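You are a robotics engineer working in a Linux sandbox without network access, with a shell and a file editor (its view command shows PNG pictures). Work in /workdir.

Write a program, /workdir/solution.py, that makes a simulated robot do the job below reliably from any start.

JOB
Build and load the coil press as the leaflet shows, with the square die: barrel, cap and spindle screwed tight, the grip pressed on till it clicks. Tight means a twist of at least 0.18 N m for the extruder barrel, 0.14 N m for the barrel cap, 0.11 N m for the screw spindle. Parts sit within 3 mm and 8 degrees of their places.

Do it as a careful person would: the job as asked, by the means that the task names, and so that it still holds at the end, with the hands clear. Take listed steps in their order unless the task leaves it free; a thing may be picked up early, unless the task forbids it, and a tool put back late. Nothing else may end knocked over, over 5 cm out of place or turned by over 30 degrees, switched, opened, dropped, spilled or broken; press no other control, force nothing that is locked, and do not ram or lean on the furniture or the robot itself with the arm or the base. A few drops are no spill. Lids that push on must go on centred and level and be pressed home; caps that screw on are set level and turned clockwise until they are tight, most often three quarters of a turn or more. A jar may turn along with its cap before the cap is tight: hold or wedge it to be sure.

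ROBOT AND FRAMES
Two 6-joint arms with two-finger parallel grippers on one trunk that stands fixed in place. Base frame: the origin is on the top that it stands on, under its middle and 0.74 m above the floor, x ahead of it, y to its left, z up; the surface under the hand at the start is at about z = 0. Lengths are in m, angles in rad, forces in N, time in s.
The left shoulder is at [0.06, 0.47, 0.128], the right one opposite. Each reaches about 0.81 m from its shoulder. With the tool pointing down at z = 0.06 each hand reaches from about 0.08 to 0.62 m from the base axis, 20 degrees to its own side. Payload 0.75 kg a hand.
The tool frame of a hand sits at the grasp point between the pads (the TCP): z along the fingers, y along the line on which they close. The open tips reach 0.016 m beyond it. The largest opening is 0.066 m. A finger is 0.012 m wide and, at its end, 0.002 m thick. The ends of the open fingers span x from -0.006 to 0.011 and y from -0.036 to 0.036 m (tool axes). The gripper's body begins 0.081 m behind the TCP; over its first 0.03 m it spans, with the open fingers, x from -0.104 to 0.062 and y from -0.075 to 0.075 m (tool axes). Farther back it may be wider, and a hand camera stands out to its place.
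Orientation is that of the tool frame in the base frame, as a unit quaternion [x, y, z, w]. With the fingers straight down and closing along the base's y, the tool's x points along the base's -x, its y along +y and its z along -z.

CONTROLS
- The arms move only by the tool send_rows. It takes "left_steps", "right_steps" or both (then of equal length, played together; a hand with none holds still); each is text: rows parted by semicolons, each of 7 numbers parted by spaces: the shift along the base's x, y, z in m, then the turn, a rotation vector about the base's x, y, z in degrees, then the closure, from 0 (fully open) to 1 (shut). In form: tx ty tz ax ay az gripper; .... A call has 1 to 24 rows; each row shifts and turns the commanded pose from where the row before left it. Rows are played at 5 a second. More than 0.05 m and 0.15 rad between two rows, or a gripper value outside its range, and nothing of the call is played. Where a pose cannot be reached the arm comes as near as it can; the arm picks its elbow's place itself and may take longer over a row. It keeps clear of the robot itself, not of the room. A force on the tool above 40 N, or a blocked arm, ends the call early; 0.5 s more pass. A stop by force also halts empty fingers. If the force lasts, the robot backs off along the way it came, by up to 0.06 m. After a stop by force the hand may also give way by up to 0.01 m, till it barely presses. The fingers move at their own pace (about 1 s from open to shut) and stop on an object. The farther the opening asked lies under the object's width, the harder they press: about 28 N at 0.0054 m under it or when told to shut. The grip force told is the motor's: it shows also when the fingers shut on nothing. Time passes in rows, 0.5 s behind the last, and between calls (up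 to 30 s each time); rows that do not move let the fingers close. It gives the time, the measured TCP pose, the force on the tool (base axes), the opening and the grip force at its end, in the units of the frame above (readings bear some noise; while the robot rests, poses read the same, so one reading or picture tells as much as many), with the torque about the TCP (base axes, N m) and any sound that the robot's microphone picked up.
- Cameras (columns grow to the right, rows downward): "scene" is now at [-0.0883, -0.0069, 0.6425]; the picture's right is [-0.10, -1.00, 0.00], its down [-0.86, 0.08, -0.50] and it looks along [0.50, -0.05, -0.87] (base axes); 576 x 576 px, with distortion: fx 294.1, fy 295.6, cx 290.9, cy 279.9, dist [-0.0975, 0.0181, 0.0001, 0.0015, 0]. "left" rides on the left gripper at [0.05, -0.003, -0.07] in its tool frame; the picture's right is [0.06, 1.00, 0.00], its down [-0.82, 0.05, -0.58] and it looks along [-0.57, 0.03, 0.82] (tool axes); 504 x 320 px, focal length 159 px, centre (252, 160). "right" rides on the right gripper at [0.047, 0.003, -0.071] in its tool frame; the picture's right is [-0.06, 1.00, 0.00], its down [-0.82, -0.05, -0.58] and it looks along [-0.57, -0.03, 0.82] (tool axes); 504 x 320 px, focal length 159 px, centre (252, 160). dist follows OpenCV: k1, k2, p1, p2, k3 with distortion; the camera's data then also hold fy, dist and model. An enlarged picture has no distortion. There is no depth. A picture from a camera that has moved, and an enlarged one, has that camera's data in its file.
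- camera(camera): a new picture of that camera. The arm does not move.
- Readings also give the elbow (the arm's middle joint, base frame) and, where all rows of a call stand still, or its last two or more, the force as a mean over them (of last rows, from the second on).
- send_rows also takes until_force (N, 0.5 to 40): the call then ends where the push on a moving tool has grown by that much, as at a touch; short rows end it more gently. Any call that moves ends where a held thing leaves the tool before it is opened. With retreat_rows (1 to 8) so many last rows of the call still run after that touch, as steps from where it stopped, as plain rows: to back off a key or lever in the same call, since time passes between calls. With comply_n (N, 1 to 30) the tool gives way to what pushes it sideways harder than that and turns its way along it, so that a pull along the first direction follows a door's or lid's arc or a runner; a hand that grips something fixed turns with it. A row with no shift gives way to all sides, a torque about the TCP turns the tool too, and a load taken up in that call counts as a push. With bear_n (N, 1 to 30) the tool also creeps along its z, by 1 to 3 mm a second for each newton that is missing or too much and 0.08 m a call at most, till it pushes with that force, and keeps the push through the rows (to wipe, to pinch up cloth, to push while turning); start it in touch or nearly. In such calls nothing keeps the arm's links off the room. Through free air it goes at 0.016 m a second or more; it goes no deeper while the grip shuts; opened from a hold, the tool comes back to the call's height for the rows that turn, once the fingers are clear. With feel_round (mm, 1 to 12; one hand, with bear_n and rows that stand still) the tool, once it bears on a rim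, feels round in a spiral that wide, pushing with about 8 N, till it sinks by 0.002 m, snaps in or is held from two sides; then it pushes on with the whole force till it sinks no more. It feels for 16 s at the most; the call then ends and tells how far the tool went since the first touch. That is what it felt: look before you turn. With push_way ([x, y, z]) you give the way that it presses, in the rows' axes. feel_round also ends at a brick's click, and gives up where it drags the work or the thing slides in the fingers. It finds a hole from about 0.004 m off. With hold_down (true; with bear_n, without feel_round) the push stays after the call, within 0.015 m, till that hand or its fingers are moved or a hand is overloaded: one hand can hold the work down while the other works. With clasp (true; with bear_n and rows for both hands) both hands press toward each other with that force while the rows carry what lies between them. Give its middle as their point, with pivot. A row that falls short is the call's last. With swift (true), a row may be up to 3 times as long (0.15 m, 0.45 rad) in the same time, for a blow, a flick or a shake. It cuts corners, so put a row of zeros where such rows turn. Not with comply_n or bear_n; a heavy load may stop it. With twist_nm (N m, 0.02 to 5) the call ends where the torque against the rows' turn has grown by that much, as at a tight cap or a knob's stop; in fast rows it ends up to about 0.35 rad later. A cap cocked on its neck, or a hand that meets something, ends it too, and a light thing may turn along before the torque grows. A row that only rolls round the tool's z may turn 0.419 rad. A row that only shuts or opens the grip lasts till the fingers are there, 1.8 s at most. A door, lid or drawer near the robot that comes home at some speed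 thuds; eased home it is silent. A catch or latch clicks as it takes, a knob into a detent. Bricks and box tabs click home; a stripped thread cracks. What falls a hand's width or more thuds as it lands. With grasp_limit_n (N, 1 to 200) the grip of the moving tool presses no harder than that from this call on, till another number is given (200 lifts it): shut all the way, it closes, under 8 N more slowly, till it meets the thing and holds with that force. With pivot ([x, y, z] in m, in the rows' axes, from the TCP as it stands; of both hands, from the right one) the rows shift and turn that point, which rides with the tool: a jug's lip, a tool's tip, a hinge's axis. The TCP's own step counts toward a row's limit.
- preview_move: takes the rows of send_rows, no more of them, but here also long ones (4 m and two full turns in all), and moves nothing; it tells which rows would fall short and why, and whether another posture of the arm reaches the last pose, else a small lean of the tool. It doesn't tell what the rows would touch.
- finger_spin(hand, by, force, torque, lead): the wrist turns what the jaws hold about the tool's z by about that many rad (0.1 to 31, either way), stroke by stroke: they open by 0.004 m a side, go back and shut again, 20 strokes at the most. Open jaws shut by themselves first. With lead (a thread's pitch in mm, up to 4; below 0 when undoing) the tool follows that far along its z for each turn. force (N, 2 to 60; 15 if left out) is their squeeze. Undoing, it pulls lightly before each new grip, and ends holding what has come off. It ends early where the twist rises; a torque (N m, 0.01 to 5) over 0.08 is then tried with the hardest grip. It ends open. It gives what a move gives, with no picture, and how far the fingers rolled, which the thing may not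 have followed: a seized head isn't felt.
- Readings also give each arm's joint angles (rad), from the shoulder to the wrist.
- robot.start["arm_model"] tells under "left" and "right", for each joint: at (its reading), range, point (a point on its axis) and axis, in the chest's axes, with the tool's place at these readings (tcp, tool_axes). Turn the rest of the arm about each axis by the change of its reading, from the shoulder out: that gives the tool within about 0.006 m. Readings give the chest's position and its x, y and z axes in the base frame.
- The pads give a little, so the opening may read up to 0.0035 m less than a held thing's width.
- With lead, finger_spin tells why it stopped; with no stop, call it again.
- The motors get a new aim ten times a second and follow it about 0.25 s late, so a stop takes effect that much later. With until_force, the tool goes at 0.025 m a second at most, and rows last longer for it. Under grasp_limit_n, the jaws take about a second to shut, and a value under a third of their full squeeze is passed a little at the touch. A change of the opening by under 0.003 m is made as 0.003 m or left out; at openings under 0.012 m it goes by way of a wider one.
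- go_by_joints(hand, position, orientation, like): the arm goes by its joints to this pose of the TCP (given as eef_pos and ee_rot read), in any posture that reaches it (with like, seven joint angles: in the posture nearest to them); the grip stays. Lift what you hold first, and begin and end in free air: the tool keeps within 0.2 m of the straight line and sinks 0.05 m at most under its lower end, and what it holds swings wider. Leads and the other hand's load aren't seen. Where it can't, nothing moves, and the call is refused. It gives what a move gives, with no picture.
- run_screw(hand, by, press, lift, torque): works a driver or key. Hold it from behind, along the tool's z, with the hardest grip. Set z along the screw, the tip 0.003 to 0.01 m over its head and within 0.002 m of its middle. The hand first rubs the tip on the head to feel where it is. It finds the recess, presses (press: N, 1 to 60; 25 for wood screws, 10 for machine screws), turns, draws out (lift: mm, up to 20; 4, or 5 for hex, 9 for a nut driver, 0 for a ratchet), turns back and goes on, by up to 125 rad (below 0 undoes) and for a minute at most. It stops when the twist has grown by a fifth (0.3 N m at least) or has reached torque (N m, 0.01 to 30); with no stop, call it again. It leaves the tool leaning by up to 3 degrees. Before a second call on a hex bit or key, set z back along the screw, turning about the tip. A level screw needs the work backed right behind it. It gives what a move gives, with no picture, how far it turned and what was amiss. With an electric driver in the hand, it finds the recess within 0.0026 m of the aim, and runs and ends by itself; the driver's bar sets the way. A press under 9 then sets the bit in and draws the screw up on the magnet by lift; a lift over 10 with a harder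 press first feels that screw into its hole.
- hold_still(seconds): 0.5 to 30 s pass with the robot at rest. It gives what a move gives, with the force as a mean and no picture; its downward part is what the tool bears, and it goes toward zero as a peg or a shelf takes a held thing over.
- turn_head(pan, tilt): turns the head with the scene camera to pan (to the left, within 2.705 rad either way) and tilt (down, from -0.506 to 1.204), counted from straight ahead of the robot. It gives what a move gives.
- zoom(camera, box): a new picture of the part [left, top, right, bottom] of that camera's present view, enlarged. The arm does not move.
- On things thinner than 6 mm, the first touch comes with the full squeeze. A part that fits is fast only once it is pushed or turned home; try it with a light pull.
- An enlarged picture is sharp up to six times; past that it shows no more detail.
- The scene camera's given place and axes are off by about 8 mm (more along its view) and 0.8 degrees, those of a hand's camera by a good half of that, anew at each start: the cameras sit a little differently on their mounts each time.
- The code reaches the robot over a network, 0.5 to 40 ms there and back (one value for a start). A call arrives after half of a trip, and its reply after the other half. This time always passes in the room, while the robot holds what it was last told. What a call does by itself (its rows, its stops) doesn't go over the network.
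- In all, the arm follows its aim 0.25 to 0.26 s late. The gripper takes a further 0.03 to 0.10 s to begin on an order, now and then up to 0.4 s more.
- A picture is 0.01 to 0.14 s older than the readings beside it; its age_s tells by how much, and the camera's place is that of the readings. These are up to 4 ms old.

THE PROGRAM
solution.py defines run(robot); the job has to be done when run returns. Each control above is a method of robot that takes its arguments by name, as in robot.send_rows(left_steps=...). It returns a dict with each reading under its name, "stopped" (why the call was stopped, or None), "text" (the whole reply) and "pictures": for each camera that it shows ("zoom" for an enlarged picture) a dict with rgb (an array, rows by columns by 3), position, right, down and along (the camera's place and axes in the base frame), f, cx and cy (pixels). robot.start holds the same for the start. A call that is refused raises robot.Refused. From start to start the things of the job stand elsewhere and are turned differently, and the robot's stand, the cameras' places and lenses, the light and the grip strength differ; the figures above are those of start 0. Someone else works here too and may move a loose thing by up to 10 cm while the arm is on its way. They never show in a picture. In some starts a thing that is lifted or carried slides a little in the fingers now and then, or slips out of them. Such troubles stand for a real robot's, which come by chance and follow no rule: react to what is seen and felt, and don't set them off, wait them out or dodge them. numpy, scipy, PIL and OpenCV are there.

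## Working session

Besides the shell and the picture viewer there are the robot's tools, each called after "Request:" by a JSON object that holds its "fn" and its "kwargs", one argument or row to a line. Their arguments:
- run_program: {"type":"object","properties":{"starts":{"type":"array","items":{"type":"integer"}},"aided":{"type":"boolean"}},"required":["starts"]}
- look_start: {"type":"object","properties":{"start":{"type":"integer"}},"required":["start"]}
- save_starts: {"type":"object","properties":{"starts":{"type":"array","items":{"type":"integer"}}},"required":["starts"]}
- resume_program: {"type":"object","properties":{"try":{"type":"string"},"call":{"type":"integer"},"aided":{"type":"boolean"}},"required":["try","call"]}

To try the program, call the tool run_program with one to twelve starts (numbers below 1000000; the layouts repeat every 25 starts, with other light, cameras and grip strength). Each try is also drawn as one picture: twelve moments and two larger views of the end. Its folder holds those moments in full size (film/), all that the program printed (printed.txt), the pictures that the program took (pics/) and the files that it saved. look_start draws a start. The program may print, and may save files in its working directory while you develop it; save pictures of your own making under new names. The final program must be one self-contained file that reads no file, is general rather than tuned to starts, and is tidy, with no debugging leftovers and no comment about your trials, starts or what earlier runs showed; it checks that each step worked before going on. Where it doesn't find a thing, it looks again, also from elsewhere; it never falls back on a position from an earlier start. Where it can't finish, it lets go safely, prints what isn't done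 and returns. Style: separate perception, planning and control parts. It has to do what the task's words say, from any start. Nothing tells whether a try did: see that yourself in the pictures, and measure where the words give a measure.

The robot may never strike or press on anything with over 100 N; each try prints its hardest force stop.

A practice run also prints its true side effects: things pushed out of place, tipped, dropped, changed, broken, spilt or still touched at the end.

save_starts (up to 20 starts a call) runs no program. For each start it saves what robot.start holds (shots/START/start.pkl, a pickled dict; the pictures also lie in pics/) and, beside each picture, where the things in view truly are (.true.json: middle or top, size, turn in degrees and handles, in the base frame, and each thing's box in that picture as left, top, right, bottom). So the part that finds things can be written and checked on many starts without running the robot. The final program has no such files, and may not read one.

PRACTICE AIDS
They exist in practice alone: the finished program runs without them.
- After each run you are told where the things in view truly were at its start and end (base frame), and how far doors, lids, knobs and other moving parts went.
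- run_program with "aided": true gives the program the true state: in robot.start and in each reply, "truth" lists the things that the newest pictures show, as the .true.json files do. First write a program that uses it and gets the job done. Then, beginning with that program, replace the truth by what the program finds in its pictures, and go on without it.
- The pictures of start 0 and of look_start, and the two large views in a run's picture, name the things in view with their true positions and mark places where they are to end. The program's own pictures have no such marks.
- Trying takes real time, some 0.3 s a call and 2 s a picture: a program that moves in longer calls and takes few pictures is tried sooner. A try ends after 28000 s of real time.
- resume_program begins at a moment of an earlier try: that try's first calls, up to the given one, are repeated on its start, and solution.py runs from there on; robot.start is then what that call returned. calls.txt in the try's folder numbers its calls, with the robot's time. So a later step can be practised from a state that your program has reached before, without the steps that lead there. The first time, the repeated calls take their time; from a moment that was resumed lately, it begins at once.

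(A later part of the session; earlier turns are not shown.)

```bash
cd /workdir && cat src/p3_planning.py
```

```text
# ======================================================================================
# Planning
# ======================================================================================

JOINTS = [0, 1, 3, 4, 5, 6]     # the readings list a third joint that these arms lack
LIMIT_MARGINS = np.array([0.17, 0.06, 0.17, 0.17, 0.17, 0.17])
DETOUR = 9                      # the cost of having to lay a part down once more
HOVER = 0.04                    # height from which the hand comes down on a thing


class Chain:
    """Kinematics of one arm: waist, shoulder, elbow and a spherical wrist."""

    def __init__(self, start, hand):
        model = start["arm_model"][hand]
        points = np.array(model["point"]) + start["chest position"]
        at = np.array(model["at"])[JOINTS]
        self.limits = np.array(model["range"])[JOINTS]
        self.sense = np.sign(model["axis"][0][2])
        self.shoulder = points[1]
        upper = points[3] - points[1]
        self.upper, self.fore = norm(upper), norm(points[5] - points[3])
        self.hand = norm(np.add(model["tcp"], start["chest position"]) - points[5])
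        self.crook = np.arctan2(upper @ heading(self.sense * at[0]), upper[2]) - at[1]

    def links(self, q):
        """The elbow's place, the wrist's place and the tool's pose."""
        waist = rot_z(self.sense * q[0])
        elbow = self.shoulder + waist @ rot_y(q[1] + self.crook)[:, 2] * self.upper
        forearm = waist @ rot_y(q[1] + q[2])
        wrist = elbow + forearm[:, 2] * self.fore
        R = forearm @ rot_z(self.sense * q[3]) @ rot_y(q[4]) @ rot_z(self.sense * q[5])
        return elbow, wrist, Pose(R, wrist + R[:, 2] * self.hand)

    def forward(self, q):
        return self.links(q)[2]

    def jacobian(self, q, point):
        """How a point of the tool frame shifts, and the tool turns, with each joint."""
        tool = self.forward(q)
        moved = [self.forward(q + nudge) for nudge in 1e-5 * np.eye(6)]
        return np.array([np.r_[pose(point) - tool(point), rotvec(pose.R @ tool.R.T)]
                         for pose in moved]).T / 1e-5

    def stretch(self, pose):
        """How much of its full length the arm needs for a pose."""
        return norm(pose.at(-self.hand) - self.shoulder) / (self.upper + self.fore)

    def inverse(self, pose):
        """Joint angles for a pose, or as near to it as the arm stretches."""
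        wrist = pose.at(-self.hand) - self.shoulder
        azimuth, out, span = np.arctan2(wrist[1], wrist[0]), norm(wrist[:2]), norm(wrist)
        cosine = (self.upper ** 2 + span ** 2 - self.fore ** 2) / (2 * self.upper * span)
        upper = np.arctan2(out, wrist[2]) - np.arccos(np.clip(cosine, -1, 1))
        fore = np.arctan2(out - self.upper * np.sin(upper), wrist[2] - self.upper * np.cos(upper))
        rest = (rot_z(azimuth) @ rot_y(fore)).T @ pose.R
        return np.array([self.sense * azimuth, upper - self.crook, fore - upper + self.crook,
                         self.sense * np.arctan2(rest[1, 2], rest[0, 2]),
                         np.arccos(np.clip(rest[2, 2], -1, 1)),
                         self.sense * np.arctan2(rest[2, 1], -rest[2, 0])])

    def strain(self, pose):
        """How awkward a pose is: 0 is easy, infinity is out of range or singular."""
        q, stretch = self.inverse(pose), self.stretch(pose)
        room = (np.minimum(q - self.limits[:, 0], self.limits[:, 1] - q) - LIMIT_MARGINS).min()
        if not 0.3 < stretch < 0.985 or room < 0 or q[4] < 0.2:
            return np.inf
        return (12 * max(stretch - 0.87, 0) + 30 * max(stretch - 0.96, 0) + max(0.33 - room, 0)
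                + 1.5 * max(0.6 - q[4], 0) + 0.1 * abs(q[3]) + 0.05 * abs(q[5]))

    def dead_band(self, q):
        """Each joint's mean of command minus reading, and half the width of its dead band."""
        _, wrist, tool = self.links(q)
        near, far = np.array([wrist - self.shoulder, tool.p - self.shoulder]) @ heading(self.sense * q[0])
        lever = max(0.525 * near + 0.475 * far - 0.45, -0.25)
        return (np.array([0, -17.1 - 62.4 * lever, -10.6 - 15 * (far - near), 0, 0, 0]) / 1000,
                np.array([2.9, 18.7 + 28.3 * lever, 8.5, 1.8, 2.8, 3.3]) / 1000)

    def facing(self, point, lean=0.0, roll=0.0, swing=0.0):
        """A tool pose: pointing down, leant outward (or swung aside from that), rolled."""
        out = point - self.shoulder
        R = rot_z(np.arctan2(out[1], out[0]) + swing) @ rot_y(np.pi - lean) @ rot_z(roll)
        return Pose(R, point)


def hand_spheres(opening, load=()):
    """The gripper, and the points of what it holds, as rows of x, y, z, radius."""
    body = [(x, y, z) for x in np.linspace(-0.104, 0.062, 8) for y in np.linspace(-0.075, 0.075, 7)
            for z in (-0.081, -0.111) if x > -0.06 or abs(y) < 0.04]
    fingers = np.hstack([np.vstack([TIPS + side * opening / 2 * Y, finger_points(opening, side)])
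                         for side in (1, -1)])
    points = np.vstack([fingers.reshape(-1, 3), np.reshape(load, (-1, 3))])
    bulges = [(0.05, 0, -0.07, 0.017), (-0.075, 0, -0.125, 0.035), (0, 0, -0.135, 0.05),
              (0, 0, -0.17, 0.045)]
    return np.vstack([np.column_stack([points, np.zeros(len(points))]),
                      np.column_stack([body, np.full(len(body), 0.003)]), bulges])


def arm_spheres(chain, q, hand):
    elbow, wrist, tool = chain.links(q)
    flanks = np.outer([0.026, -0.026], heading(chain.sense * q[0] + np.pi / 2))
    return np.vstack([np.column_stack([tool(hand[:, :3]), hand[:, 3]]),
                      np.linspace([*wrist, 0.045], [*elbow, 0.045], 9),
                      *(np.linspace([*elbow + flank, 0.04], [*chain.shoulder + flank, 0.04], 10)[:-3]
                        for flank in flanks)])


class World:
    """Where everything stands, as far as it is known."""

    def __init__(self):
        self.places = {}        # pose of each loose or built-in part, and of the fixtures
        self.built = []

    def press(self):
        """The shape of the press's top parts as built so far, in the stand's frame."""
        layers = [STAND, *self.built]
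        drawn = [part for part in layers if part is STAND or part.thread][-2:]
        return stacked([(part.shape, part.seat) for part in drawn],
                       [(part.shape, part.seat) for part in layers if part not in drawn])

    def floor(self, points, margin=0.0):
        """The height of the table or the board under points, the board widened by a margin."""
        local = np.abs(self.places[BOARD].inv(points))
        return BOARD.height * (local < BOARD.shape.bounds[1] + margin)[..., :2].all(-1)

    def rested(self, part, pose, eye, leeway):
        """A sighted pose, moved along the line of sight until it rests on the floor, within a leeway."""
        if (np.abs(self.places[STAND].inv(part.middle(pose))[:2]) < STAND.shape.bounds[1][:2]).all():
            return pose
        points, sight = pose(part.shape.hull), part.middle(pose) - eye
        sunk = (self.floor(points, -0.006) - points[:, 2]).max()
        raised = (points[:, 2] - self.floor(points, 0.006)).min()
        lift = max(sunk - leeway / 2, 0) - max(raised - leeway - 0.009 * (part in RAILS), 0)
        return pose.shifted(lift * sight / min(sight[2], -0.5 * norm(sight)))

    def neighbours(self, part):
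        """The small things so near a loose part that they may be in the fingers' way."""
        outline = self.places[part](part.shape.hull)
        return [other for other, pose in self.places.items()
                if other in ORDER + BYSTANDERS and other not in [part, *self.built]
                and other.shape.distance(pose.inv(outline)).min() < 0.03]

    def move_press(self, stand):
        self.places[STAND] = stand
        self.places.update({part: stand.shifted(part.seat * Z) for part in self.built})

    def clearance(self, spheres, ignore=(), table=True):
        """The least gap, up to 0.1, between the spheres and any thing not ignored."""
        points, radii = spheres[:, :3], spheres[:, 3]
        gap = min(float((points[:, 2] - radii).min()), 0.1) if table else 0.1
        for thing, pose in self.places.items():
            if thing not in ignore:
                local = pose.inv(points)
                low, high = thing.shape.bounds
                near = np.maximum(low - local, local - high).max(1) - radii < gap
                if near.any():
                    gap = min(gap, float((thing.shape.distance(local[near]) - radii[near]).min()))
        return gap


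def joint_span(a, b):
    return float((np.abs(b - a) * [2.2, 2.2, 1.6, 1, 1, 0.8]).max())


def grasp(part, azimuth, lean, side=1):
    """A tool pose in a part's frame, leaning from its axis; the ring is taken by its wall."""
    R = rot_z(azimuth) @ rot_y(np.pi - lean)
    height = part.hold - ((TIPS - PINCH) @ R[2]).min()
    return Pose(R, height * Z) @ Pose(p=side * 0.02515 * Y * (part is RING) - PINCH)


def grasps(part, pose):
    """Ways to take a part from above: a cost, its pose with x turned downhill, a grasp of that."""
    leans = np.radians([-120, -105, -90, -78, -65, -50, -35, -20, 0,
                        15, 24, 32, 40, 46, 52, 56, 60, 66, 71, 77, 90, 105, 120])
    for end in ends(part, pose):
        if end.axis[2] < 0.9:
            end = end @ Pose(rot_z(np.arctan2(-end.R[2, 1], -end.R[2, 0])))
        upright = end.axis[2] > 0.75
        spare = part.height - part.hold - 0.006 if upright and part.stands else 0
        for azimuth, lean, side in product(around(36 if upright else 72), leans,
                                           (1, -1)[:1 + (part is RING)]):
            way = grasp(part, azimuth, lean, side)
            R = end.R @ way.R
            if R[2, 2] < -0.49 and abs(R[2, 1]) < 0.5:
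                cost = 1.5 * abs(R[2, 1]) + 0.4 * np.arccos(-R[2, 2].clip(-1)) + 0.5 * max(way.R[2, 0], 0)
                for rise in np.arange(0, max(spare, 0.001), 0.0039):
                    yield cost + 100 * rise, end, way.shifted(rise * Z)


def bearing(tool):
    """The azimuth that a tool faces, square to the line on which its fingers close."""
    return float(np.arctan2(-tool.R[0, 1], tool.R[1, 1]))


def approach_width(part, spare=0.016):
    return min(part.width + spare, FULL_OPENING)


@dataclass
class Carry:
    """A way to bring a part from one pose to another in one grasp."""
    cost: float
    source: Pose
    grasp: Pose
    target: Pose
    opening: float = None       # of the fingers as they come down on it


class Planner:
    """Finds postures, routes and grasps for one arm that keep clear of the world."""

    def __init__(self, world, arm):
        self.world, self.arm, self.chain = world, arm, arm.chain
        self.hand = arm.spheres()
        self.efforts, self.picks = {}, {}

    def gap(self, q, hand=None, ignore=()):
        spheres = arm_spheres(self.chain, q, self.hand if hand is None else hand)
        return self.world.clearance(spheres, ignore)

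    def route(self, goal):
        """Joint postures that lead to the goal posture, raising the arm where need be, or None."""
        start = self.arm.q
        ends = [(q, min(self.gap(q), 0.025) - 0.003) for q in (start, goal)]

        def clear(a, b, margin):
            return all(self.gap(q) >= min(margin, *(gap + 0.06 * joint_span(q, end)
                                                    for end, gap in ends))
                       for q in np.linspace(a, b, 2 + int(joint_span(a, b) / 0.05)))

        def raised(q, by):
            return np.clip(q + by * np.array([0, -1, 0.2, 0, 0.5, 0]), *self.chain.limits.T)

        lifts = sorted(product((0, 0.12, 0.25, 0.45, 0.7), repeat=2), key=sum)
        detours = [[raised(start, a), raised(goal, b)] for a, b in lifts]
        chance = np.random.default_rng(0)
        for a, b in lifts[3:] * 3:
            via = raised((start + goal) / 2, 0.4) + chance.normal(0, 0.3, 6) * [1, 1, 1, 0, 0, 0]
            detours.append([raised(start, a), via, raised(goal, b)])
        for margin, detour in product((0.025, 0.012, 0.004), detours):
            corners = [start, *detour, goal]
            if all(clear(a, b, margin) for a, b in zip(corners, corners[1:])):
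                return corners[1:]
        return None

    def escape(self):
        """A tool pose next to the present one at which the arm has more room."""
        steps = 0.015 * np.array(list(product((0, -1, 1), (0, -1, 1), (1, 0))))
        return max(map(self.arm.pose.shifted, steps), key=lambda tool: self.gap(self.chain.inverse(tool)))

    def viewpoints(self, point, distances=(0.085, 0.13, 0.2)):
        """Tool poses from which the hand's camera sees a point well, the easiest first."""
        found = []
        for distance, lean, roll, swing in product(distances, (0, 0.3, 0.6, 0.9),
                                                   np.arange(-3, 4) * 0.85, (0, -0.7, 0.7)):
            tool = self.chain.facing(point, lean, roll, swing) @ Pose(p=(-0.015, 0, -distance))
            askew = angle_between(point - tool(self.arm.mount.p), -Z)
            cost = self.chain.strain(tool) + 0.6 * max(askew - 0.4, 0) + 0.2 * lean + 3 * distance
            if ((lean or not swing) and cost < np.inf and askew < 1.05
                    and self.gap(self.chain.inverse(tool)) > 0.03):
                found.append((cost, tool))
        return [tool for _, tool in sorted(found, key=lambda entry: entry[0])]

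    def overviews(self, point):
        """Tool poses from which the hand's camera looks nearly straight down on a point."""
        found, inward = [], unit((self.chain.shoulder - point) * [1, 1, 0])
        for slant, lean, roll, swing in product((0.1, 0.2, 0.3), (0, 0.3, 0.6, 0.9, 1.1),
                                                np.arange(-6, 7) * 0.45, (0, -0.6, 0.6)):
            R = self.chain.facing(point, lean, roll, swing).R
            tool = Pose(R, point + 0.1 * (Z + slant * inward) - R @ self.arm.mount.p)
            view = self.arm.outlook(tool)
            off_centre = np.abs(2 * view.project(point) / view.size - 1).max()
            cost = self.chain.strain(tool) + 3 * slant + 0.5 * off_centre
            if cost < np.inf and off_centre < 0.7 and self.gap(self.chain.inverse(tool)) > 0.015:
                if self.arm.mask(view, tool).shows(view.project([point]))[0]:
                    found.append((cost, tool))
        return [tool for _, tool in sorted(found, key=lambda entry: entry[0])]

    def vantages(self, tool, shape, pose, level):
        """Poses near a tool pose that show a shape past the load, above all from a level up."""
        aside, found = tool.R[:, 1], []
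        for side, back, up in product((0, 0.035, -0.035, 0.065, -0.065), (0, 0.03, 0.06, -0.03),
                                      (0.02, 0.045, 0.07)):
            near = tool.shifted(side * aside - back * np.cross(aside, Z) + up * Z)
            if self.chain.strain(near) < np.inf and self.gap(self.chain.inverse(near)) > 0.008:
                view = self.arm.mask(self.arm.outlook(near), near)
                points, pixels, _ = edges_in_picture(view, shape, pose, 3)
                shown = view.shows(pixels)
                steep = unit(view.pose.p - [*pose.p[:2], level])[2]
                worth = shown.mean() + np.mean([0, *shown[points[:, 2] > level]]) + min(steep, 0.55)
                found.append((5 * norm(near.p - tool.p) - worth, near))
        return [near for _, near in sorted(found, key=lambda entry: entry[0])]

    def has_room(self, part, tool, opening=None):
        """Whether the hand can come straight down to a part at this tool pose, and shut."""
        margin = min(part.hold / 2, 0.002)
        hand = np.vstack([hand_spheres(opening or approach_width(part)),
                          hand_spheres(part.width)[:20]])
        return all(self.chain.strain(tool.shifted(up * Z)) < np.inf
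                   and self.gap(self.chain.inverse(tool.shifted(up * Z)), hand, [part]) > margin
                   for up in (0, 0.02, HOVER))

    def reaches(self, part, spot):
        """Whether the hand can come down on a spot at all."""
        return any(self.has_room(part, self.chain.facing(spot + 0.03 * Z, lean, 0, swing))
                   for lean, swing in product((0.7, 1.0, 0.4), (0, 0.5, -0.5, 1, -1)))

    def effort(self, part, tool):
        """The cost of letting a part go at this tool pose; it is infinite without room."""
        key = (part, *np.round(np.r_[200 * tool.p, 20 * tool.R[:, :2].ravel()]))
        if key not in self.efforts:
            cost = self.chain.strain(tool) + 0.3 * angle_between(tool.axis, -Z)
            fits = cost < np.inf and self.has_room(part, tool.shifted(0.004 * Z))
            self.efforts[key] = cost if fits else np.inf
        return self.efforts[key]

    def first_turn(self, part, tool):
        """Cost and angle of turning a part in the grasp that brought it, so that its thread takes."""
        options, worst = [], 0
        for angle in (0, 0.5, 1):
            turned = tool.turned(rot_z(-angle), self.world.places[STAND].p)
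            worst = max(worst, self.effort(part, turned)) if worst < np.inf else worst
            options.append((worst + 1.2 * (1 - angle), angle))
        return min(options)

    def setting(self, part, way, targets):
        """The cost and pose of the easiest target for a part in this grasp."""
        def cost(target):
            if part.thread and target.p[2] > part.entry:    # on the press
                return self.first_turn(part, target @ way)[0]
            return self.effort(part, target @ way)

        return min(((cost(target), target) for target in targets), key=lambda pair: pair[0],
                   default=(np.inf, None))

    def carry(self, part, source, targets):
        """The easiest way to take a part to one of the targets(grasp); its cost may be infinite."""
        if source not in self.picks:
            self.picks[source] = sorted(((cost + self.chain.strain(end @ way), end, way)
                                         for cost, end, way in grasps(part, source)),
                                        key=lambda pick: pick[0])
        best = Carry(np.inf, source, None, None)
        outline = source(part.shape.hull)
        lift = np.clip((self.world.floor(outline) - outline[:, 2]).max(), 0, 0.003) * Z
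        for cost, end, way in self.picks[source]:
            if cost + 0.2 >= best.cost:
                break
            setting, target = self.setting(part, way, targets(way))
            for risk, spare in ((0, 0.016), (1.5, 0.006)):
                carry = Carry(cost + risk + 1.5 * setting, end, way, target, approach_width(part, spare))
                if carry.cost < best.cost and self.has_room(part, (end @ way).shifted(lift), carry.opening):
                    best = carry
        return best

    def upright(self, point, way):
        """Upright poses at a point that turn a grasp of the part to various bearings."""
        ahead = bearing(self.chain.facing(point))
        return [Pose(rot_z(ahead + swing - bearing(way)), point)
                for swing in np.radians([0, 18, -18, 34, -34, 50, -50, 70, -70, 150, -150])]

    def entries(self, part, way):
        """The poses in which a part in this grasp can begin to enter the press."""
        stand = self.world.places[STAND]
        if part is DIE:
            return [Pose(rot_z(yaw), stand.at(part.entry)) for yaw in around(4, stand.yaw)]
        return self.upright(stand.at(part.entry), way)

    def delivery(self, part, source):
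        """The easiest way to take a part straight to the press, with the camera above its rim."""
        def targets(way):
            return self.entries(part, way) if way.axis[2] < (-0.42 if part.stands else -0.3) else []

        return self.carry(part, source, targets)

    def unloading(self):
        """A way to set the load down on any free spot, held as it is, whatever its attitude."""
        part, held = self.arm.part, self.arm.held
        for lean, spot in product((0.6, 0.3, 0.9, 0), free_spots(self.world, part, [self.arm])):
            load = self.chain.facing(spot, lean) @ held
            load = load.shifted(spot - [*part.middle(load)[:2], load(part.shape.hull)[:, 2].min()])
            if self.has_room(part, (load @ held.inv).shifted(0.004 * Z)):
                return Carry(0, None, held.inv, load)
        raise Trouble(f"there is no room to put down the {part.name}")

    def stroke(self, part, pose):
        """Lean, first bearing and angle of a long and easy stroke for screwing a part."""
        ahead, found = bearing(self.chain.facing(pose.p)), []
        for lean, half, swing in product(np.radians([15, 24, 32, 40, 48, 56]),
                                         (0.75, 0.6, 0.45, 0.3), (0, 0.3, -0.3)):
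            tools = [Pose(p=pose.p) @ grasp(part, ahead + swing + k * half, lean)
                     for k in (1, 0.5, 0, -0.5, -1)]
            cost = max(map(self.chain.strain, tools)) - 1.5 * half + 0.2 * lean
            found.append((cost, tools, (lean, ahead + swing + half, 2 * half)))
        for cost, tools, stroke in sorted(found, key=lambda entry: entry[0]):
            if cost < np.inf and all(self.has_room(part, tool) for tool in tools):
                return stroke
        raise Trouble(f"the hand has no room to turn the {part.name}")


def free_spots(world, part, arms):
    """Places of the board with room for a part, the one that the arms reach best first."""
    board, found = world.places[BOARD], []
    radius = max(part.shape.bounds[1][0], part.height / 2)
    for x, y in product(np.arange(-0.3, 0.301, 0.02), np.arange(-0.11, 0.111, 0.02)):
        spot = board([x, y, BOARD.height])
        room = world.clearance(np.array([[*spot + 0.02 * Z, 0]]), [part, BOARD], False) - radius
        if room > 0.012 and abs(y) + radius < 0.135:
            reach = max(norm(spot - arm.chain.shoulder) for arm in arms)
            found.append((reach - 1.5 * min(room, 0.045), spot))
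    spots = []
    for _, spot in sorted(found, key=lambda entry: entry[0]):
        if all(norm(spot - other) > 0.035 for other in spots):
            spots.append(spot)
    return spots


def ferrying(world, part, arm, builder, limit=np.inf):
    """The easiest way for an arm to lay a part where the builder, or itself, can take it on.

    Its cost is infinite if there is none under the limit.
    """
    mover, taker = Planner(world, arm), Planner(world, builder)
    stages = [(spot, taker) for spot in free_spots(world, part, [arm, builder])
              if mover.reaches(part, spot) and taker.reaches(part, spot)][:10]
    if arm is not builder:
        stages += [(spot, mover) for spot in free_spots(world, part, [arm])
                   if mover.reaches(part, spot)][:4]
    level = Pose(rot_y(np.pi / 2), (-part.height / 2, 0, part.shape.bounds[1][0]))
    choices = [([Pose(p=spot)], taker) for spot, taker in stages if part.stands]
    choices += [([Pose(rot_z(yaw), spot) @ level for yaw in around(12)], taker)
                for spot, taker in stages if part.lies]
    best = Carry(np.inf, None, None, None)
    for count, (rests, taker) in enumerate(choices):
        if min(best.cost, limit) < min(2.2 + 0.4 * count, DETOUR):
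            break
        for rest in rests:
            def targets(way):
                return mover.upright(rest.p, way) if rest.axis[2] > 0.9 else [rest]

            if arm.part:
                cost, target = mover.setting(part, arm.held.inv, targets(arm.held.inv))
                carry = Carry(1.5 * cost, None, arm.held.inv, target)
            else:
                carry = mover.carry(part, world.places[part], targets)
            if carry.cost + 0.5 < min(best.cost, limit):
                carry.cost += min(taker.delivery(part, rest).cost, DETOUR)
                best = carry if carry.cost < min(best.cost, limit) else best
    return best
```

```bash
cd /workdir && cat src/p1_models.py; cat tr.sh; ls runs | tail -15; cat src/dw.py
```

```text
# ======================================================================================
# Part models (mm; origin on the axis at the lower end, z up as built in)
# ======================================================================================

class Shape:
    """A body of tubes and boxes, with the edges that a picture of it shows.

    tubes: (z0, z1, inner radius, outer radius); boxes: (low corner, high corner);
    circles: (z, radius); ribs: circles that show only from close by;
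    flanks: (z0, z1, radius) of outlines; lines: (end, end);
    screen: another shape in the same frame that may hide these edges.
    """

    def __init__(self, tubes=(), boxes=(), circles=(), ribs=(), flanks=(), lines=(), screen=None):
        self.screen = screen
        self.ribs = np.reshape(ribs, (-1, 2)) / 1000
        self.tubes = np.reshape(tubes, (-1, 4)) / 1000
        self.boxes = np.reshape(boxes, (-1, 2, 3)) / 1000
        self.circles = np.reshape(circles, (-1, 2)) / 1000
        self.flanks = np.reshape(flanks, (-1, 3)) / 1000
        self.lines = np.reshape(lines, (-1, 2, 3)) / 1000

    def contains(self, points, skin=0.0003):
        radius, z = np.hypot(points[..., 0], points[..., 1]), points[..., 2]
        inside = np.zeros(z.shape, bool)
        for z0, z1, inner, outer in self.tubes:
            inside |= ((z > z0 + skin) & (z < z1 - skin) & (radius < outer - skin)
                       & (radius >= (inner + skin if inner else 0)))
        for low, high in self.boxes:
            inside |= ((points > low + skin) & (points < high - skin)).all(-1)
        return inside | self.screen.contains(points) if self.screen else inside

    def distance(self, points):
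        """Signed distance of points from the body, its bores counted as filled."""
        radius, z = np.hypot(points[:, 0], points[:, 1]), points[:, 2]
        excess = [np.column_stack([radius - outer, np.maximum(z0 - z, z - z1)])
                  for z0, z1, _, outer in self.tubes]
        excess += [np.maximum(low - points, points - high) for low, high in self.boxes]
        return np.min([np.linalg.norm(np.maximum(e, 0), axis=1) + np.minimum(e.max(1), 0)
                       for e in excess], axis=0)

    def edges(self, eye, step, close=False):
        """Points and tangents of the edges that can be seen from the point eye."""
        points, tangents, lines = [], [], list(self.lines)
        for z, radius in [*self.circles, *self.ribs] if close else self.circles:
            a = around(max(8, int(2 * np.pi * radius / step)))
            points.append(np.column_stack([radius * np.cos(a), radius * np.sin(a), z + 0 * a]))
            tangents.append(np.column_stack([-np.sin(a), np.cos(a), 0 * a]))
        for z0, z1, radius in self.flanks:
            spread = np.arccos(radius / max(np.hypot(eye[0], eye[1]), radius))
            for side in (-spread, spread) if spread > 0.2 else ():
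                foot = radius * heading(np.arctan2(eye[1], eye[0]) + side)
                lines.append((foot + z0 * Z, foot + z1 * Z))
        for a, b in lines:
            count = max(2, int(norm(b - a) / step))
            points.append(a + np.outer((np.arange(count) + 0.5) / count, b - a))
            tangents.append(np.tile(unit(b - a), (count, 1)))
        points, tangents = np.vstack(points), np.vstack(tangents)
        rays = eye - points
        rays /= np.linalg.norm(rays, axis=1, keepdims=True)
        reach = 0.0008 * 1.16 ** np.arange(34)
        seen = ~self.contains(points[:, None] + rays[:, None] * reach[:, None]).any(1)
        return points[seen], tangents[seen]

    @cached_property
    def hull(self):
        """Points that span the body."""
        points = [outer * heading(a) + z * Z for z0, z1, _, outer in self.tubes
                  for z in (z0, z1) for a in around(16)]
        points += [(x, y, z) for box in self.boxes
                   for x in box[:, 0] for y in box[:, 1] for z in box[:, 2]]
        return np.array(points)

    @cached_property
    def bounds(self):
        return self.hull.min(0), self.hull.max(0)

    @cached_property
    def core(self):
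        """Points well inside the tubes: from any side they show the body's colour."""
        return np.array([(0.65 * outer + 0.35 * inner) * heading(a) + (z0 + k * (z1 - z0)) * Z
                         for z0, z1, inner, outer in self.tubes
                         for k in (0.25, 0.75) for a in around(8, k)])


class Heap:
    """Cloths on the table, as mounds over the covered cells of a grid."""

    def __init__(self, covered, cell):
        covered = covered.astype(np.uint8)
        outside, inside = (cv2.distanceTransform(m, cv2.DIST_L2, 5) for m in (1 - covered, covered))
        self.beyond, self.cell = (outside - inside) * cell, cell
        self.bounds = np.zeros(3), np.array([*np.multiply(covered.shape, cell), 0.065])
        self.give = 0.004       # how deep the hand may brush into them

    def distance(self, points):
        cells = np.clip((points[:, :2] / self.cell).astype(int), 0, np.subtract(self.beyond.shape, 1))
        beyond = self.beyond[cells[:, 0], cells[:, 1]]
        slope = 0.8 * (points[:, 2] - 0.015) + 0.6 * beyond
        return np.max([beyond, slope, points[:, 2] - self.bounds[1][2]], axis=0) + self.give


def stacked(layers, screens=()):
    """One shape out of (shape, height in m) pairs on a common axis, screened by further ones."""
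    def gather(name, upward):
        return 1000 * np.concatenate([getattr(shape, name) + height * np.array(upward)
                                      for shape, height in layers])

    return Shape(gather("tubes", (1, 1, 0, 0)), gather("boxes", Z), gather("circles", (1, 0)),
                 gather("ribs", (1, 0)), gather("flanks", (1, 1, 0)), gather("lines", Z),
                 stacked(screens) if screens else None)


def rectangle(x, y, z):
    corners = [(-x, -y, z), (x, -y, z), (x, y, z), (-x, y, z)]
    return list(zip(corners, corners[1:] + corners[:1]))


def block(x, y, z):
    """An upright box with its origin in the middle of its foot."""
    posts = [((a, b, 0), (a, b, z)) for a in (-x, x) for b in (-y, y)]
    return Shape(boxes=[((-x, -y, 0), (x, y, z))],
                 lines=rectangle(x, y, 0) + rectangle(x, y, z) + posts)


def slug(height, chamfer, bands=()):
    low, high, face = chamfer, height - chamfer, 16 - chamfer
    return Shape(tubes=[(0, height, 0, face), (low, high, 0, 16)], flanks=[(low, high, 16)],
                 circles=[(0, face), (height, face)] + [(z, 16) for z in (low, high, *bands)])


@dataclass(frozen=True)
class Thread:
    pitch: float            # m
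    tight: float            # the twist that counts as tight, N m
    squeeze: float          # a grip that slips only well beyond that twist, N

    @property
    def rise(self):
        return self.pitch / (2 * np.pi)

    @property
    def sought(self):
        """The twist at which turning ends, with a margin over the one that counts as tight."""
        return 1.3 * self.tight


@dataclass(frozen=True, eq=False)
class Part:
    name: str
    colour: str
    shape: Shape
    width: float = 0        # between the fingers when it is held (m, like the next four)
    hold: float = 0         # height of the finger tips on it then
    entry: float = 0        # height over the stand's foot at which its lower end enters
    seat: float = 0         # the same once it is built in
    sink: float = 0         # how far the hand goes down past the entry
    tip: float = 0          # tilt that leads it in; below 0 if it goes over the part beneath
    squeeze: float = 200    # most that the grip may press, N
    thread: Thread = None
    two_way: bool = False   # either end may be the top

    @property
    def height(self):
        return float(self.shape.bounds[1][2])

    @property
    def stands(self):
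        """Whether it rests on its end when loose."""
        return self.height < 0.05

    @property
    def lies(self):
        """Whether it can rest on its side."""
        return self.height > 0.6 * self.width > 0.01

    def middle(self, pose):
        return pose.at(self.height / 2)


STAND = Part("stand", "brass", Shape(
    tubes=[(41, 50, 11.8, 35), (50, 64.9, 11.8, 21.5), (64.9, 68, 19.1, 21.6)],
    boxes=[((-75, -55, 0), (75, 55, 13.5)), ((32, -24.5, 0), (46, 24.5, 49)),
           ((-46, -24.5, 0), (-32, 24.5, 49))],
    circles=[(68, 21.57), (68, 19.13), (64.9, 11.84), (64.9, 19.13), (50, 35), (41, 35),
             (50, 21.4)]))
RING = Part("sealing ring", "red", Shape(
    tubes=[(0, 4.9, 22.3, 28)], circles=[(4.9, 28), (4.9, 22.3), (0, 28), (0, 22.3)]),
    0.0057, 0.0028, 0.068, 0.050, tip=-0.32, squeeze=20, two_way=True)
DIE = Part("square die", "brass", Shape(
    tubes=[(0, 9, 0, 18.5)], circles=[(9, 18.5), (0, 18.5)], lines=rectangle(6.7, 6.7, 9)),
    0.037, 0.004, 0.068, 0.065, 0.005, 0.15, two_way=True)
BARREL = Part("extruder barrel", "steel", Shape(
    tubes=[(0, 23, 22.1, 26.8), (19, 95, 17.3, 21)], flanks=[(0, 23, 27.1), (23, 85, 21)],
    circles=[(0, 26.9), (0, 22.1), (23, 26.9), (23, 21), (95, 21), (95, 17.3)]),
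    0.042, 0.040, 0.068, 0.0545, 0.01, -0.14, thread=Thread(0.003, 0.18, 18))
RED_PLUG = Part("terracotta clay plug", "clay", slug(24, 2),
                0.032, 0.012, 0.150, 0.074, 0.011, 0.15, two_way=True)
WHITE_PLUG = Part("white clay plug", "white", slug(24, 2),
                  0.032, 0.012, 0.150, 0.098, 0.011, 0.15, two_way=True)
PISTON = Part("extruder piston", "blue", slug(20, 1.6, (8.4, 11.6)),
              0.032, 0.010, 0.150, 0.122, 0.009, 0.15, two_way=True)
CAP = Part("barrel cap", "brass", Shape(
    tubes=[(0, 22, 6.4, 26.5)], flanks=[(0, 22, 26.7)], circles=[(22, 26.5), (22, 6.4), (0, 26.5)]),
    0.053, 0.0055, 0.150, 0.138, 0.01, -0.14, thread=Thread(0.003, 0.14, 16))
SPINDLE = Part("screw spindle", "steel", Shape(
    tubes=[(0, 4, 0, 2.4), (3.2, 50, 0, 5.2), (50.2, 64, 0, 13.7), (50.2, 78, 0, 4.9)],
    circles=[(0, 2.5), (50.6, 13.6), (63.5, 13.6), (77.7, 4.2)],
    flanks=[(4, 48, 5.5), (51, 63, 14), (64, 76.5, 5)],
    ribs=[(z + 3.97 * i, radius) for i in range(11) for z, radius in ((3.2, 5.1), (5.1, 5.87))]),
    0.028, 0.0505, 0.160, 0.142, 0.01, thread=Thread(0.004, 0.11, 26))
GRIP = Part("black hand grip", "black", Shape(
    tubes=[(2, 18, 0, 27.6), (0, 20, 0, 25.9)], circles=[(20, 26.1), (0, 26.1)],
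    flanks=[(3, 17, 28.5)]), 0.056, 0.0045, 0.220, 0.2035, 0.016, -0.1)
CHARGE = [RED_PLUG, WHITE_PLUG, PISTON]     # these slide down the barrel
ORDER = [RING, DIE, BARREL, *CHARGE, CAP, SPINDLE, GRIP]

BOARD = Part("ware board", None, block(340, 130, 12))
BLOCK = Part("wooden block", "wood", Shape(
    tubes=[(0, 28, 6, 20)], boxes=[((-20, -20, 0), (20, 20, 28))], circles=[(28, 6.5)],
    lines=1000 * block(20, 20, 28).lines), 0.05)
ROUND_DIE = Part("round die", "steel", Shape(
    tubes=[(0, 9, 0, 18.5)], circles=[(9, 18.5), (0, 18.5), (9, 6.5)]), 0.037)
STRAP_DIE = Part("strap die", "black", Shape(
    tubes=[(0, 9, 0, 18.5)], circles=[(9, 18.5), (0, 18.5)]), 0.037)
BYSTANDERS = [BLOCK, ROUND_DIE, STRAP_DIE]
RAILS = {part: Part("rails", None, block(26, 26, 8)) for part in (RING, DIE)}
LEAFLET = Part("leaflet", None, Shape(
    boxes=[((-215, -100 + i * 16.5, 0), (215, -72 + i * 16.5, 27 + i * 27)) for i in range(10)]))
LEAFLET_EDGES = Shape(
    boxes=[((-210, -96, 0), (210, 96, 0.1))],
    lines=rectangle(210, 96, 3) + [((-210, 57, 264), (210, 57, 264))]
    + [((x, -96, 3), (x, 57, 264)) for x in (-210, 210)])
MAST = Part("camera mast", None, Shape(tubes=[(0, 700, 0, 30), (0, 40, 0, 52)]))

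# A finger's cross sections in the tool frame: z, lowest and highest x, and the inner and
# outer y beyond half of the opening.
FINGER = np.array([(16, -1.3, 8.6, 0, 1.8), (8, -4, 10.2, 0.7, 5.3), (-2, -7.5, 12.2, 1.7, 9.7),
                   (-15, -12, 14.9, 3, 15.3), (-30, -17, 17, 4.4, 28),
                   (-45, -22.5, 19, 5.8, 42), (-60, -28, 21, 7, 42)]) / 1000
PINCH = np.array([0.0036, 0, 0.012])    # midway between the pads
TIPS = np.array([(-0.006, 0, 0.016), (0.011, 0, 0.016)])    # what a finger's end touches with


def finger_points(opening, side):
    return np.array([(x, side * (opening / 2 + y), z) for z, *across in FINGER
                     for x in across[:2] for y in across[2:]])


def finger_outline(opening):
    """The edges of both fingers as the hand's camera sees them."""
    corners = np.array([(8.6, 0.03, 15.97), (-1.26, -0.1, 15.58), (-20.65, 5.38, -40),
                        (8.64, 1.6, 15.97), (14.89, 15.31, -15)]) + 500 * opening * Y
    lines = corners[[(0, 1), (1, 2), (3, 4), (0, 3)],]
    return Shape(boxes=[((0, 0, 0), (0.1, 0.1, 0.1))], lines=[*lines, *lines * [1, -1, 1]])


def ends(part, pose):
    """A part's pose, also seen from its other end if that may be the top."""
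    return [pose, pose @ Pose(rot_y(np.pi), part.height * Z)][:1 + part.two_way]


def attitudes(part, middle):
    """Poses in which a loose part may rest with its middle at a point."""
    axes = []
    if part is not SPINDLE:
        axes += [Z] + [unit(Z + 0.45 * heading(a)) for a in around(8) if part in ORDER]
    if part.lies:
        axes += [unit(heading(a) + rise * Z) for a in around(24)[:12 if part.two_way else 24]
                 for rise in {BARREL: (-0.08,), SPINDLE: (0, 0.2)}.get(part, (0,))]
    return [Pose(turn_onto(Z, axis) @ rot_z(yaw), middle - axis * part.height / 2)
            for axis in axes for yaw in (around(5) / 4 if len(part.shape.lines) else [0])]
#!/bin/bash
# tr.sh RUNPREFIX from to [grep -v pattern]
d=$(ls -d /workdir/runs/$1* | head -1)
awk -F'[# ]' -v a=$2 -v b=$3 '$2>=a && $2<=b' $d/trace.txt | grep -v -E "${4:-zzzz}" | sed -E 's/ t[0-9]+ / /; s/ [0-9.]+s mid-stand/ m/; s/TRUE mid-stand/T/; s/-0\.00/0/g; s/0\.00/0/g; s/1\.00/1/g' | cut -c1-175
051_start164
051_start165
052_start151
053_start167
053_start177
053_start179
053_start180
053_start181
053_start182
053_start184
053_start185
053_start188
053_start190
053_start194
053_start197
"""Practice wrapper round prog: traces to a file, crops, checkpoints."""
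from dv import *
import prog, copyreg, traceback, builtins
S=type('S',(),dict(n=0,crops=0,shop=None,truth={},wall={},t=0.,t0=time.time(),f=None,log=[]))
def say(*a):
    if S.f is None: S.f=open('trace.txt','a',buffering=1)
    builtins.print('#%d t%.0f'%(S.n,S.t),*a,file=S.f)
def pr(*a):
    say('>>',*a); builtins.print('#%d'%S.n,*a)
prog.print=pr
def tdict(r):
    t=r.get('truth')
    if t is None: return {}
    return {x['name']:x for x in (t['things'] if isinstance(t,dict) else t)}
_call=Link.__call__
def call(s,control,**k):
    w=time.time()
    try: r=_call(s,control,**k)
    finally: S.n+=1
    S.wall[control]=S.wall.get(control,np.zeros(3))+[1,time.time()-w,sum(v.count(';')+1 for a,v in k.items() if 'steps' in a)]
    S.t=r.get('t',S.t); S.truth.update(tdict(r)); S.fresh=tdict(r)
    S.log.append((control,k,{a:b for a,b in r.items() if a not in('pictures','truth')}))
    if r.get('stopped'): say('STOP',r['stopped'][:110])
    if control=='send_rows':
        h=[l for l in r['text'].split('\n') if 'heard' in l or 'short' in l]
        if h: say('TEXT',h)
    return r
Link.__call__=call
STATIC={**{p.name:p for p in vars(prog).values() if isinstance(p,Part)},**{'rails '+k.name:p for k,p in RAILS.items()}}
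def getpart(n): return STATIC[n]
def mkpart(d): return Part(**d)
def redpart(p):
    for k,v in STATIC.items():
        if v is p: return getpart,(k,)
    return mkpart,(dict(vars(p)),)
copyreg.pickle(Part,redpart)
def save(w,tag):
    r=w.link.robot; w.link.robot=None; w.calls=S.n
    pickle.dump(w,open('ck_%s.pkl'%tag,'wb')); w.link.robot=r; say('checkpoint',tag,'call',S.n)
def fix(w):
    h=w.cloths.shape; h.bounds[1][2]=.065; h.give=getattr(h,'give',.004); w.misses=getattr(w,'misses',0)
def load(robot,path):
    w=pickle.load(open(path,'rb')); w.link.robot=robot; S.n=w.calls; S.shop=w; fix(w); return w
def trace(cls,name,f,before=None):
    o=getattr(cls,name)
    def g(s,*a,**k):
        if before: before(s,*a,**k)
        t=time.process_time(); r=o(s,*a,**k)
        if f: f(s,r,time.process_time()-t,*a,**k)
        return r
    setattr(cls,name,g)
def mm(p): return '[%s]'%' '.join('%.1f'%(1000*v) for v in p)
def pp(P): return mm(P.p)+'(%.2f %.2f %.2f)'%tuple(P.axis)
def tr(name):
    t=getattr(S,'fresh',{}).get(name)
    if not t: return ''
    s=S.truth.get('extruder stand'); 
    rel=np.array(t['centre'])-[*s['centre'][:2],s['foot_top_z'][0]] if s and 'foot_top_z' in s else np.array(t['centre'])
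    return 'TRUE mid-stand %s y%.0f t%.0f'%(mm(rel),t['yaw'],t['tilt'])
def keep(im,txt):
    os.makedirs('c',exist_ok=True)
    if im.shape[1]<504: im=cv2.copyMakeBorder(im,0,0,0,504-im.shape[1],0)
    cv2.putText(im,'%d #%d %s'%(S.crops,S.n,txt),(3,13),0,0.45,(0,255,255),1,cv2.LINE_AA); cv2.imwrite('c/%03d.jpg'%S.crops,im); S.crops+=1
_look=Arm.look
def look(s,*a,**k):
    S.view=_look(s,*a,**k); return S.view
Arm.look=look
def on_sight(s,r,t,arm,part,guesses,radius,shape=None,doubt=None):
    v=S.view; shape=shape or part.shape
    os.makedirs('v',exist_ok=True)
    pickle.dump(dict(jpg=cv2.imencode('.png',v.rgb)[1],f=v.f,centre=v.centre,pose=v.pose,free=np.packbits(v.free),part=part,guesses=guesses,radius=radius,shape=shape,doubt=doubt,result=r),open('v/%03d.pkl'%S.crops,'wb'))
    st=s.world.places[STAND]
    say(' c%d'%S.crops,arm.hand[0],part.name[-12:],pp(r.pose),'e%.2f c%.2f s%.2f'%(r.edges,r.colour,r.score),'d',mm(part.middle(r.pose)-part.middle(guesses[0])),'%.1fs'%t,
        *(('mid-stand',mm(part.middle(r.pose)-st.p),tr(part.name)) if tr(part.name) else ()))
    keep(draw(v,shape,r.pose,k=320/v.rgb.shape[0]),'%s e%.2f c%.2f s%.2f'%(part.name,r.edges,r.colour,r.score))
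trace(Workshop,'sight',on_sight)
def on_survey(s,r,t):
    for p,P in s.world.places.items():
        if p.name not in('cloths','camera mast','rails'): say('  place',p.name,pp(P),'yaw %.0f'%np.degrees(P.yaw))
    say('survey %.1fs'%t); v=S.table; im=v.rgb[:,:,::-1].copy(); im[v.free==0]=im[v.free==0]*.7
    for p,P in s.world.places.items():
        if p in ORDER+BYSTANDERS+[STAND,BOARD]: draw(v,p.shape,P,im,1)
    cv2.imwrite('survey%d.jpg'%S.n,im)
trace(Workshop,'survey',on_survey)
_over=prog.overhead
def over(*a,**k):
    S.table=_over(*a,**k); return S.table
prog.overhead=over
trace(Workshop,'calibrate',lambda s,r,t,arm: say('calibrated',arm.hand,np.degrees(arm.offsets),mm(arm.shift)))
trace(Workshop,'pick',lambda s,r,t,arm,part,c: say('picked held',pp(arm.held),'op',arm.opening) if r else say('lies otherwise'),
      lambda s,arm,part,c: say('PICK',arm.hand[0],part.name,'cost %.1f lean %.0f tool'%(c.cost,np.degrees(np.arcsin(-c.grasp.R[2,0]))),np.round((c.source@c.grasp).axis,2),'->',pp(c.target)))
trace(Workshop,'check_load',lambda s,r,t,arm: say('held',pp(arm.held),'op',arm.opening))
trace(Workshop,'lay_down',None,lambda s,arm,c: say('LAY',arm.hand[0],arm.part.name,pp(c.target)))
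trace(Workshop,'search',None,lambda s,part: say('SEARCH',part.name))
trace(Workshop,'set_up',lambda s,r,t,pan: save(s,'setup'))
trace(Arm,'shut',lambda s,r,t,n: say('shut',n,'op %.1f F %.0f'%(s.opening*1000,s.read('finger_force'))) if not S.quiet else 0)
S.quiet=False
def on_follow(s,r,t,path,*a,**k):
    if S.lead and s.part:
        st=S.shop.world.places[STAND]; say('    foot',mm(s.load.p-st.p),'aim',mm((s.chain.forward(path[-1])@s.held).p-st.p),'tilt %.2f'%angle_between(s.load.axis,Z),'F',np.round(s.read('wrist_force')).astype(int))
S.lead=False
trace(Arm,'follow',on_follow)
def on_lead(s,r,t,arm,part,level,trim): say('led in',r,mm(arm.load.p-s.stand.p),'tilt %.2f'%angle_between(arm.load.axis,Z),'F',np.round(arm.read('wrist_force')),'op %.1f'%(arm.opening*1000))
trace(Job,'lead_in',on_lead,lambda s,arm,part,level,trim: say('LEAD',arm.hand[0],part.name,'lean %.0f'%np.degrees(angle_between(level.axis,-Z)),'stretch %.2f'%arm.chain.stretch(level),mm(trim)))
trace(Job,'lead_in',lambda *a: setattr(S,'lead',False),lambda *a: setattr(S,'lead',True))
trace(Job,'hook_on',lambda s,r,t,arm,level,trim: on_lead(s,r,t,arm,RING,level,trim),lambda s,arm,level,trim: say('HOOK',arm.hand[0],'lean %.0f'%np.degrees(angle_between(level.axis,-Z)),'ahead',np.round(unit((level(PINCH)-level(arm.held.p))*[1,1,0]),2),mm(trim)))
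trace(Job,'hook_on',lambda *a: setattr(S,'lead',False),lambda *a: setattr(S,'lead',True))
trace(Workshop,'calibrate_by',lambda s,r,t,arm,part,ch: say('by',part.name,r))
trace(Job,'inspect',lambda s,r,t,arm,part,*a,**k: say('  on press',pp(r.pose),'yaw %.0f'%np.degrees(r.pose.yaw)))
def b_stroke(*a): S.quiet=True
def on_stroke(s,r,t,arm,part,start,angle,vig):
    S.quiet=False; L=S.log[-3][2]
    say('stroke %.0f deg v%d Mz %.2f'%(np.degrees(angle),vig,L[arm.hand+'_moment'][2]),'op %.1f F%.0f'%(L[arm.hand+'_opening']*1000,L[arm.hand+'_finger_force']),'TWIST' if r else '')
trace(Job,'stroke',on_stroke,b_stroke)
trace(Arm,'bear_down',lambda s,r,t: setattr(S,'lead',False),lambda s: setattr(S,'lead',True))
trace(Job,'install',None,lambda s,part: (save(s.shop,str(ORDER.index(part))),say('=====',part.name,'wall %.0f'%(time.time()-S.t0))))
trace(Planner,'delivery',lambda s,r,t,part,src: say('  delivery',s.arm.hand[0],'cost %.1f %.1fs'%(r.cost,t)) if not S.quiet else 0)
_f=prog.ferrying
def ferry2(*a):
    t=time.process_time(); S.quiet=True; r=_f(*a); S.quiet=False; say('  ferry',a[2].hand,'%.1f s cost %.1f'%(time.process_time()-t,r.cost)); return r
prog.ferrying=ferry2
trace(Workshop,'__init__',lambda s,r,t,robot: setattr(S,'shop',s))
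def guarded(f):
    try: f()
    except Exception:
        say(traceback.format_exc()); builtins.print(traceback.format_exc()[-900:])
    finally:
        say('end wall %.0f cpu %.0f'%(time.time()-S.t0,time.process_time()),S.wall); pickle.dump(({},S.log),open('log.pkl','wb'))
def full(robot): guarded(lambda: prog.run(robot))
def resume(robot,path,upto=9):
    def go():
        w=load(robot,path); keep_all=list(ORDER); job=Job(w)
        try:
            for part in ORDER[len(w.world.built):upto]:
                job.install(part); w.world.built.append(part); w.world.move_press(job.stand); pr('The',part.name,'is in place.')
        except Trouble as e: pr('Stopped',e)
        save(w,'end')
        if upto==9: retreat(w)
    guarded(go)
```

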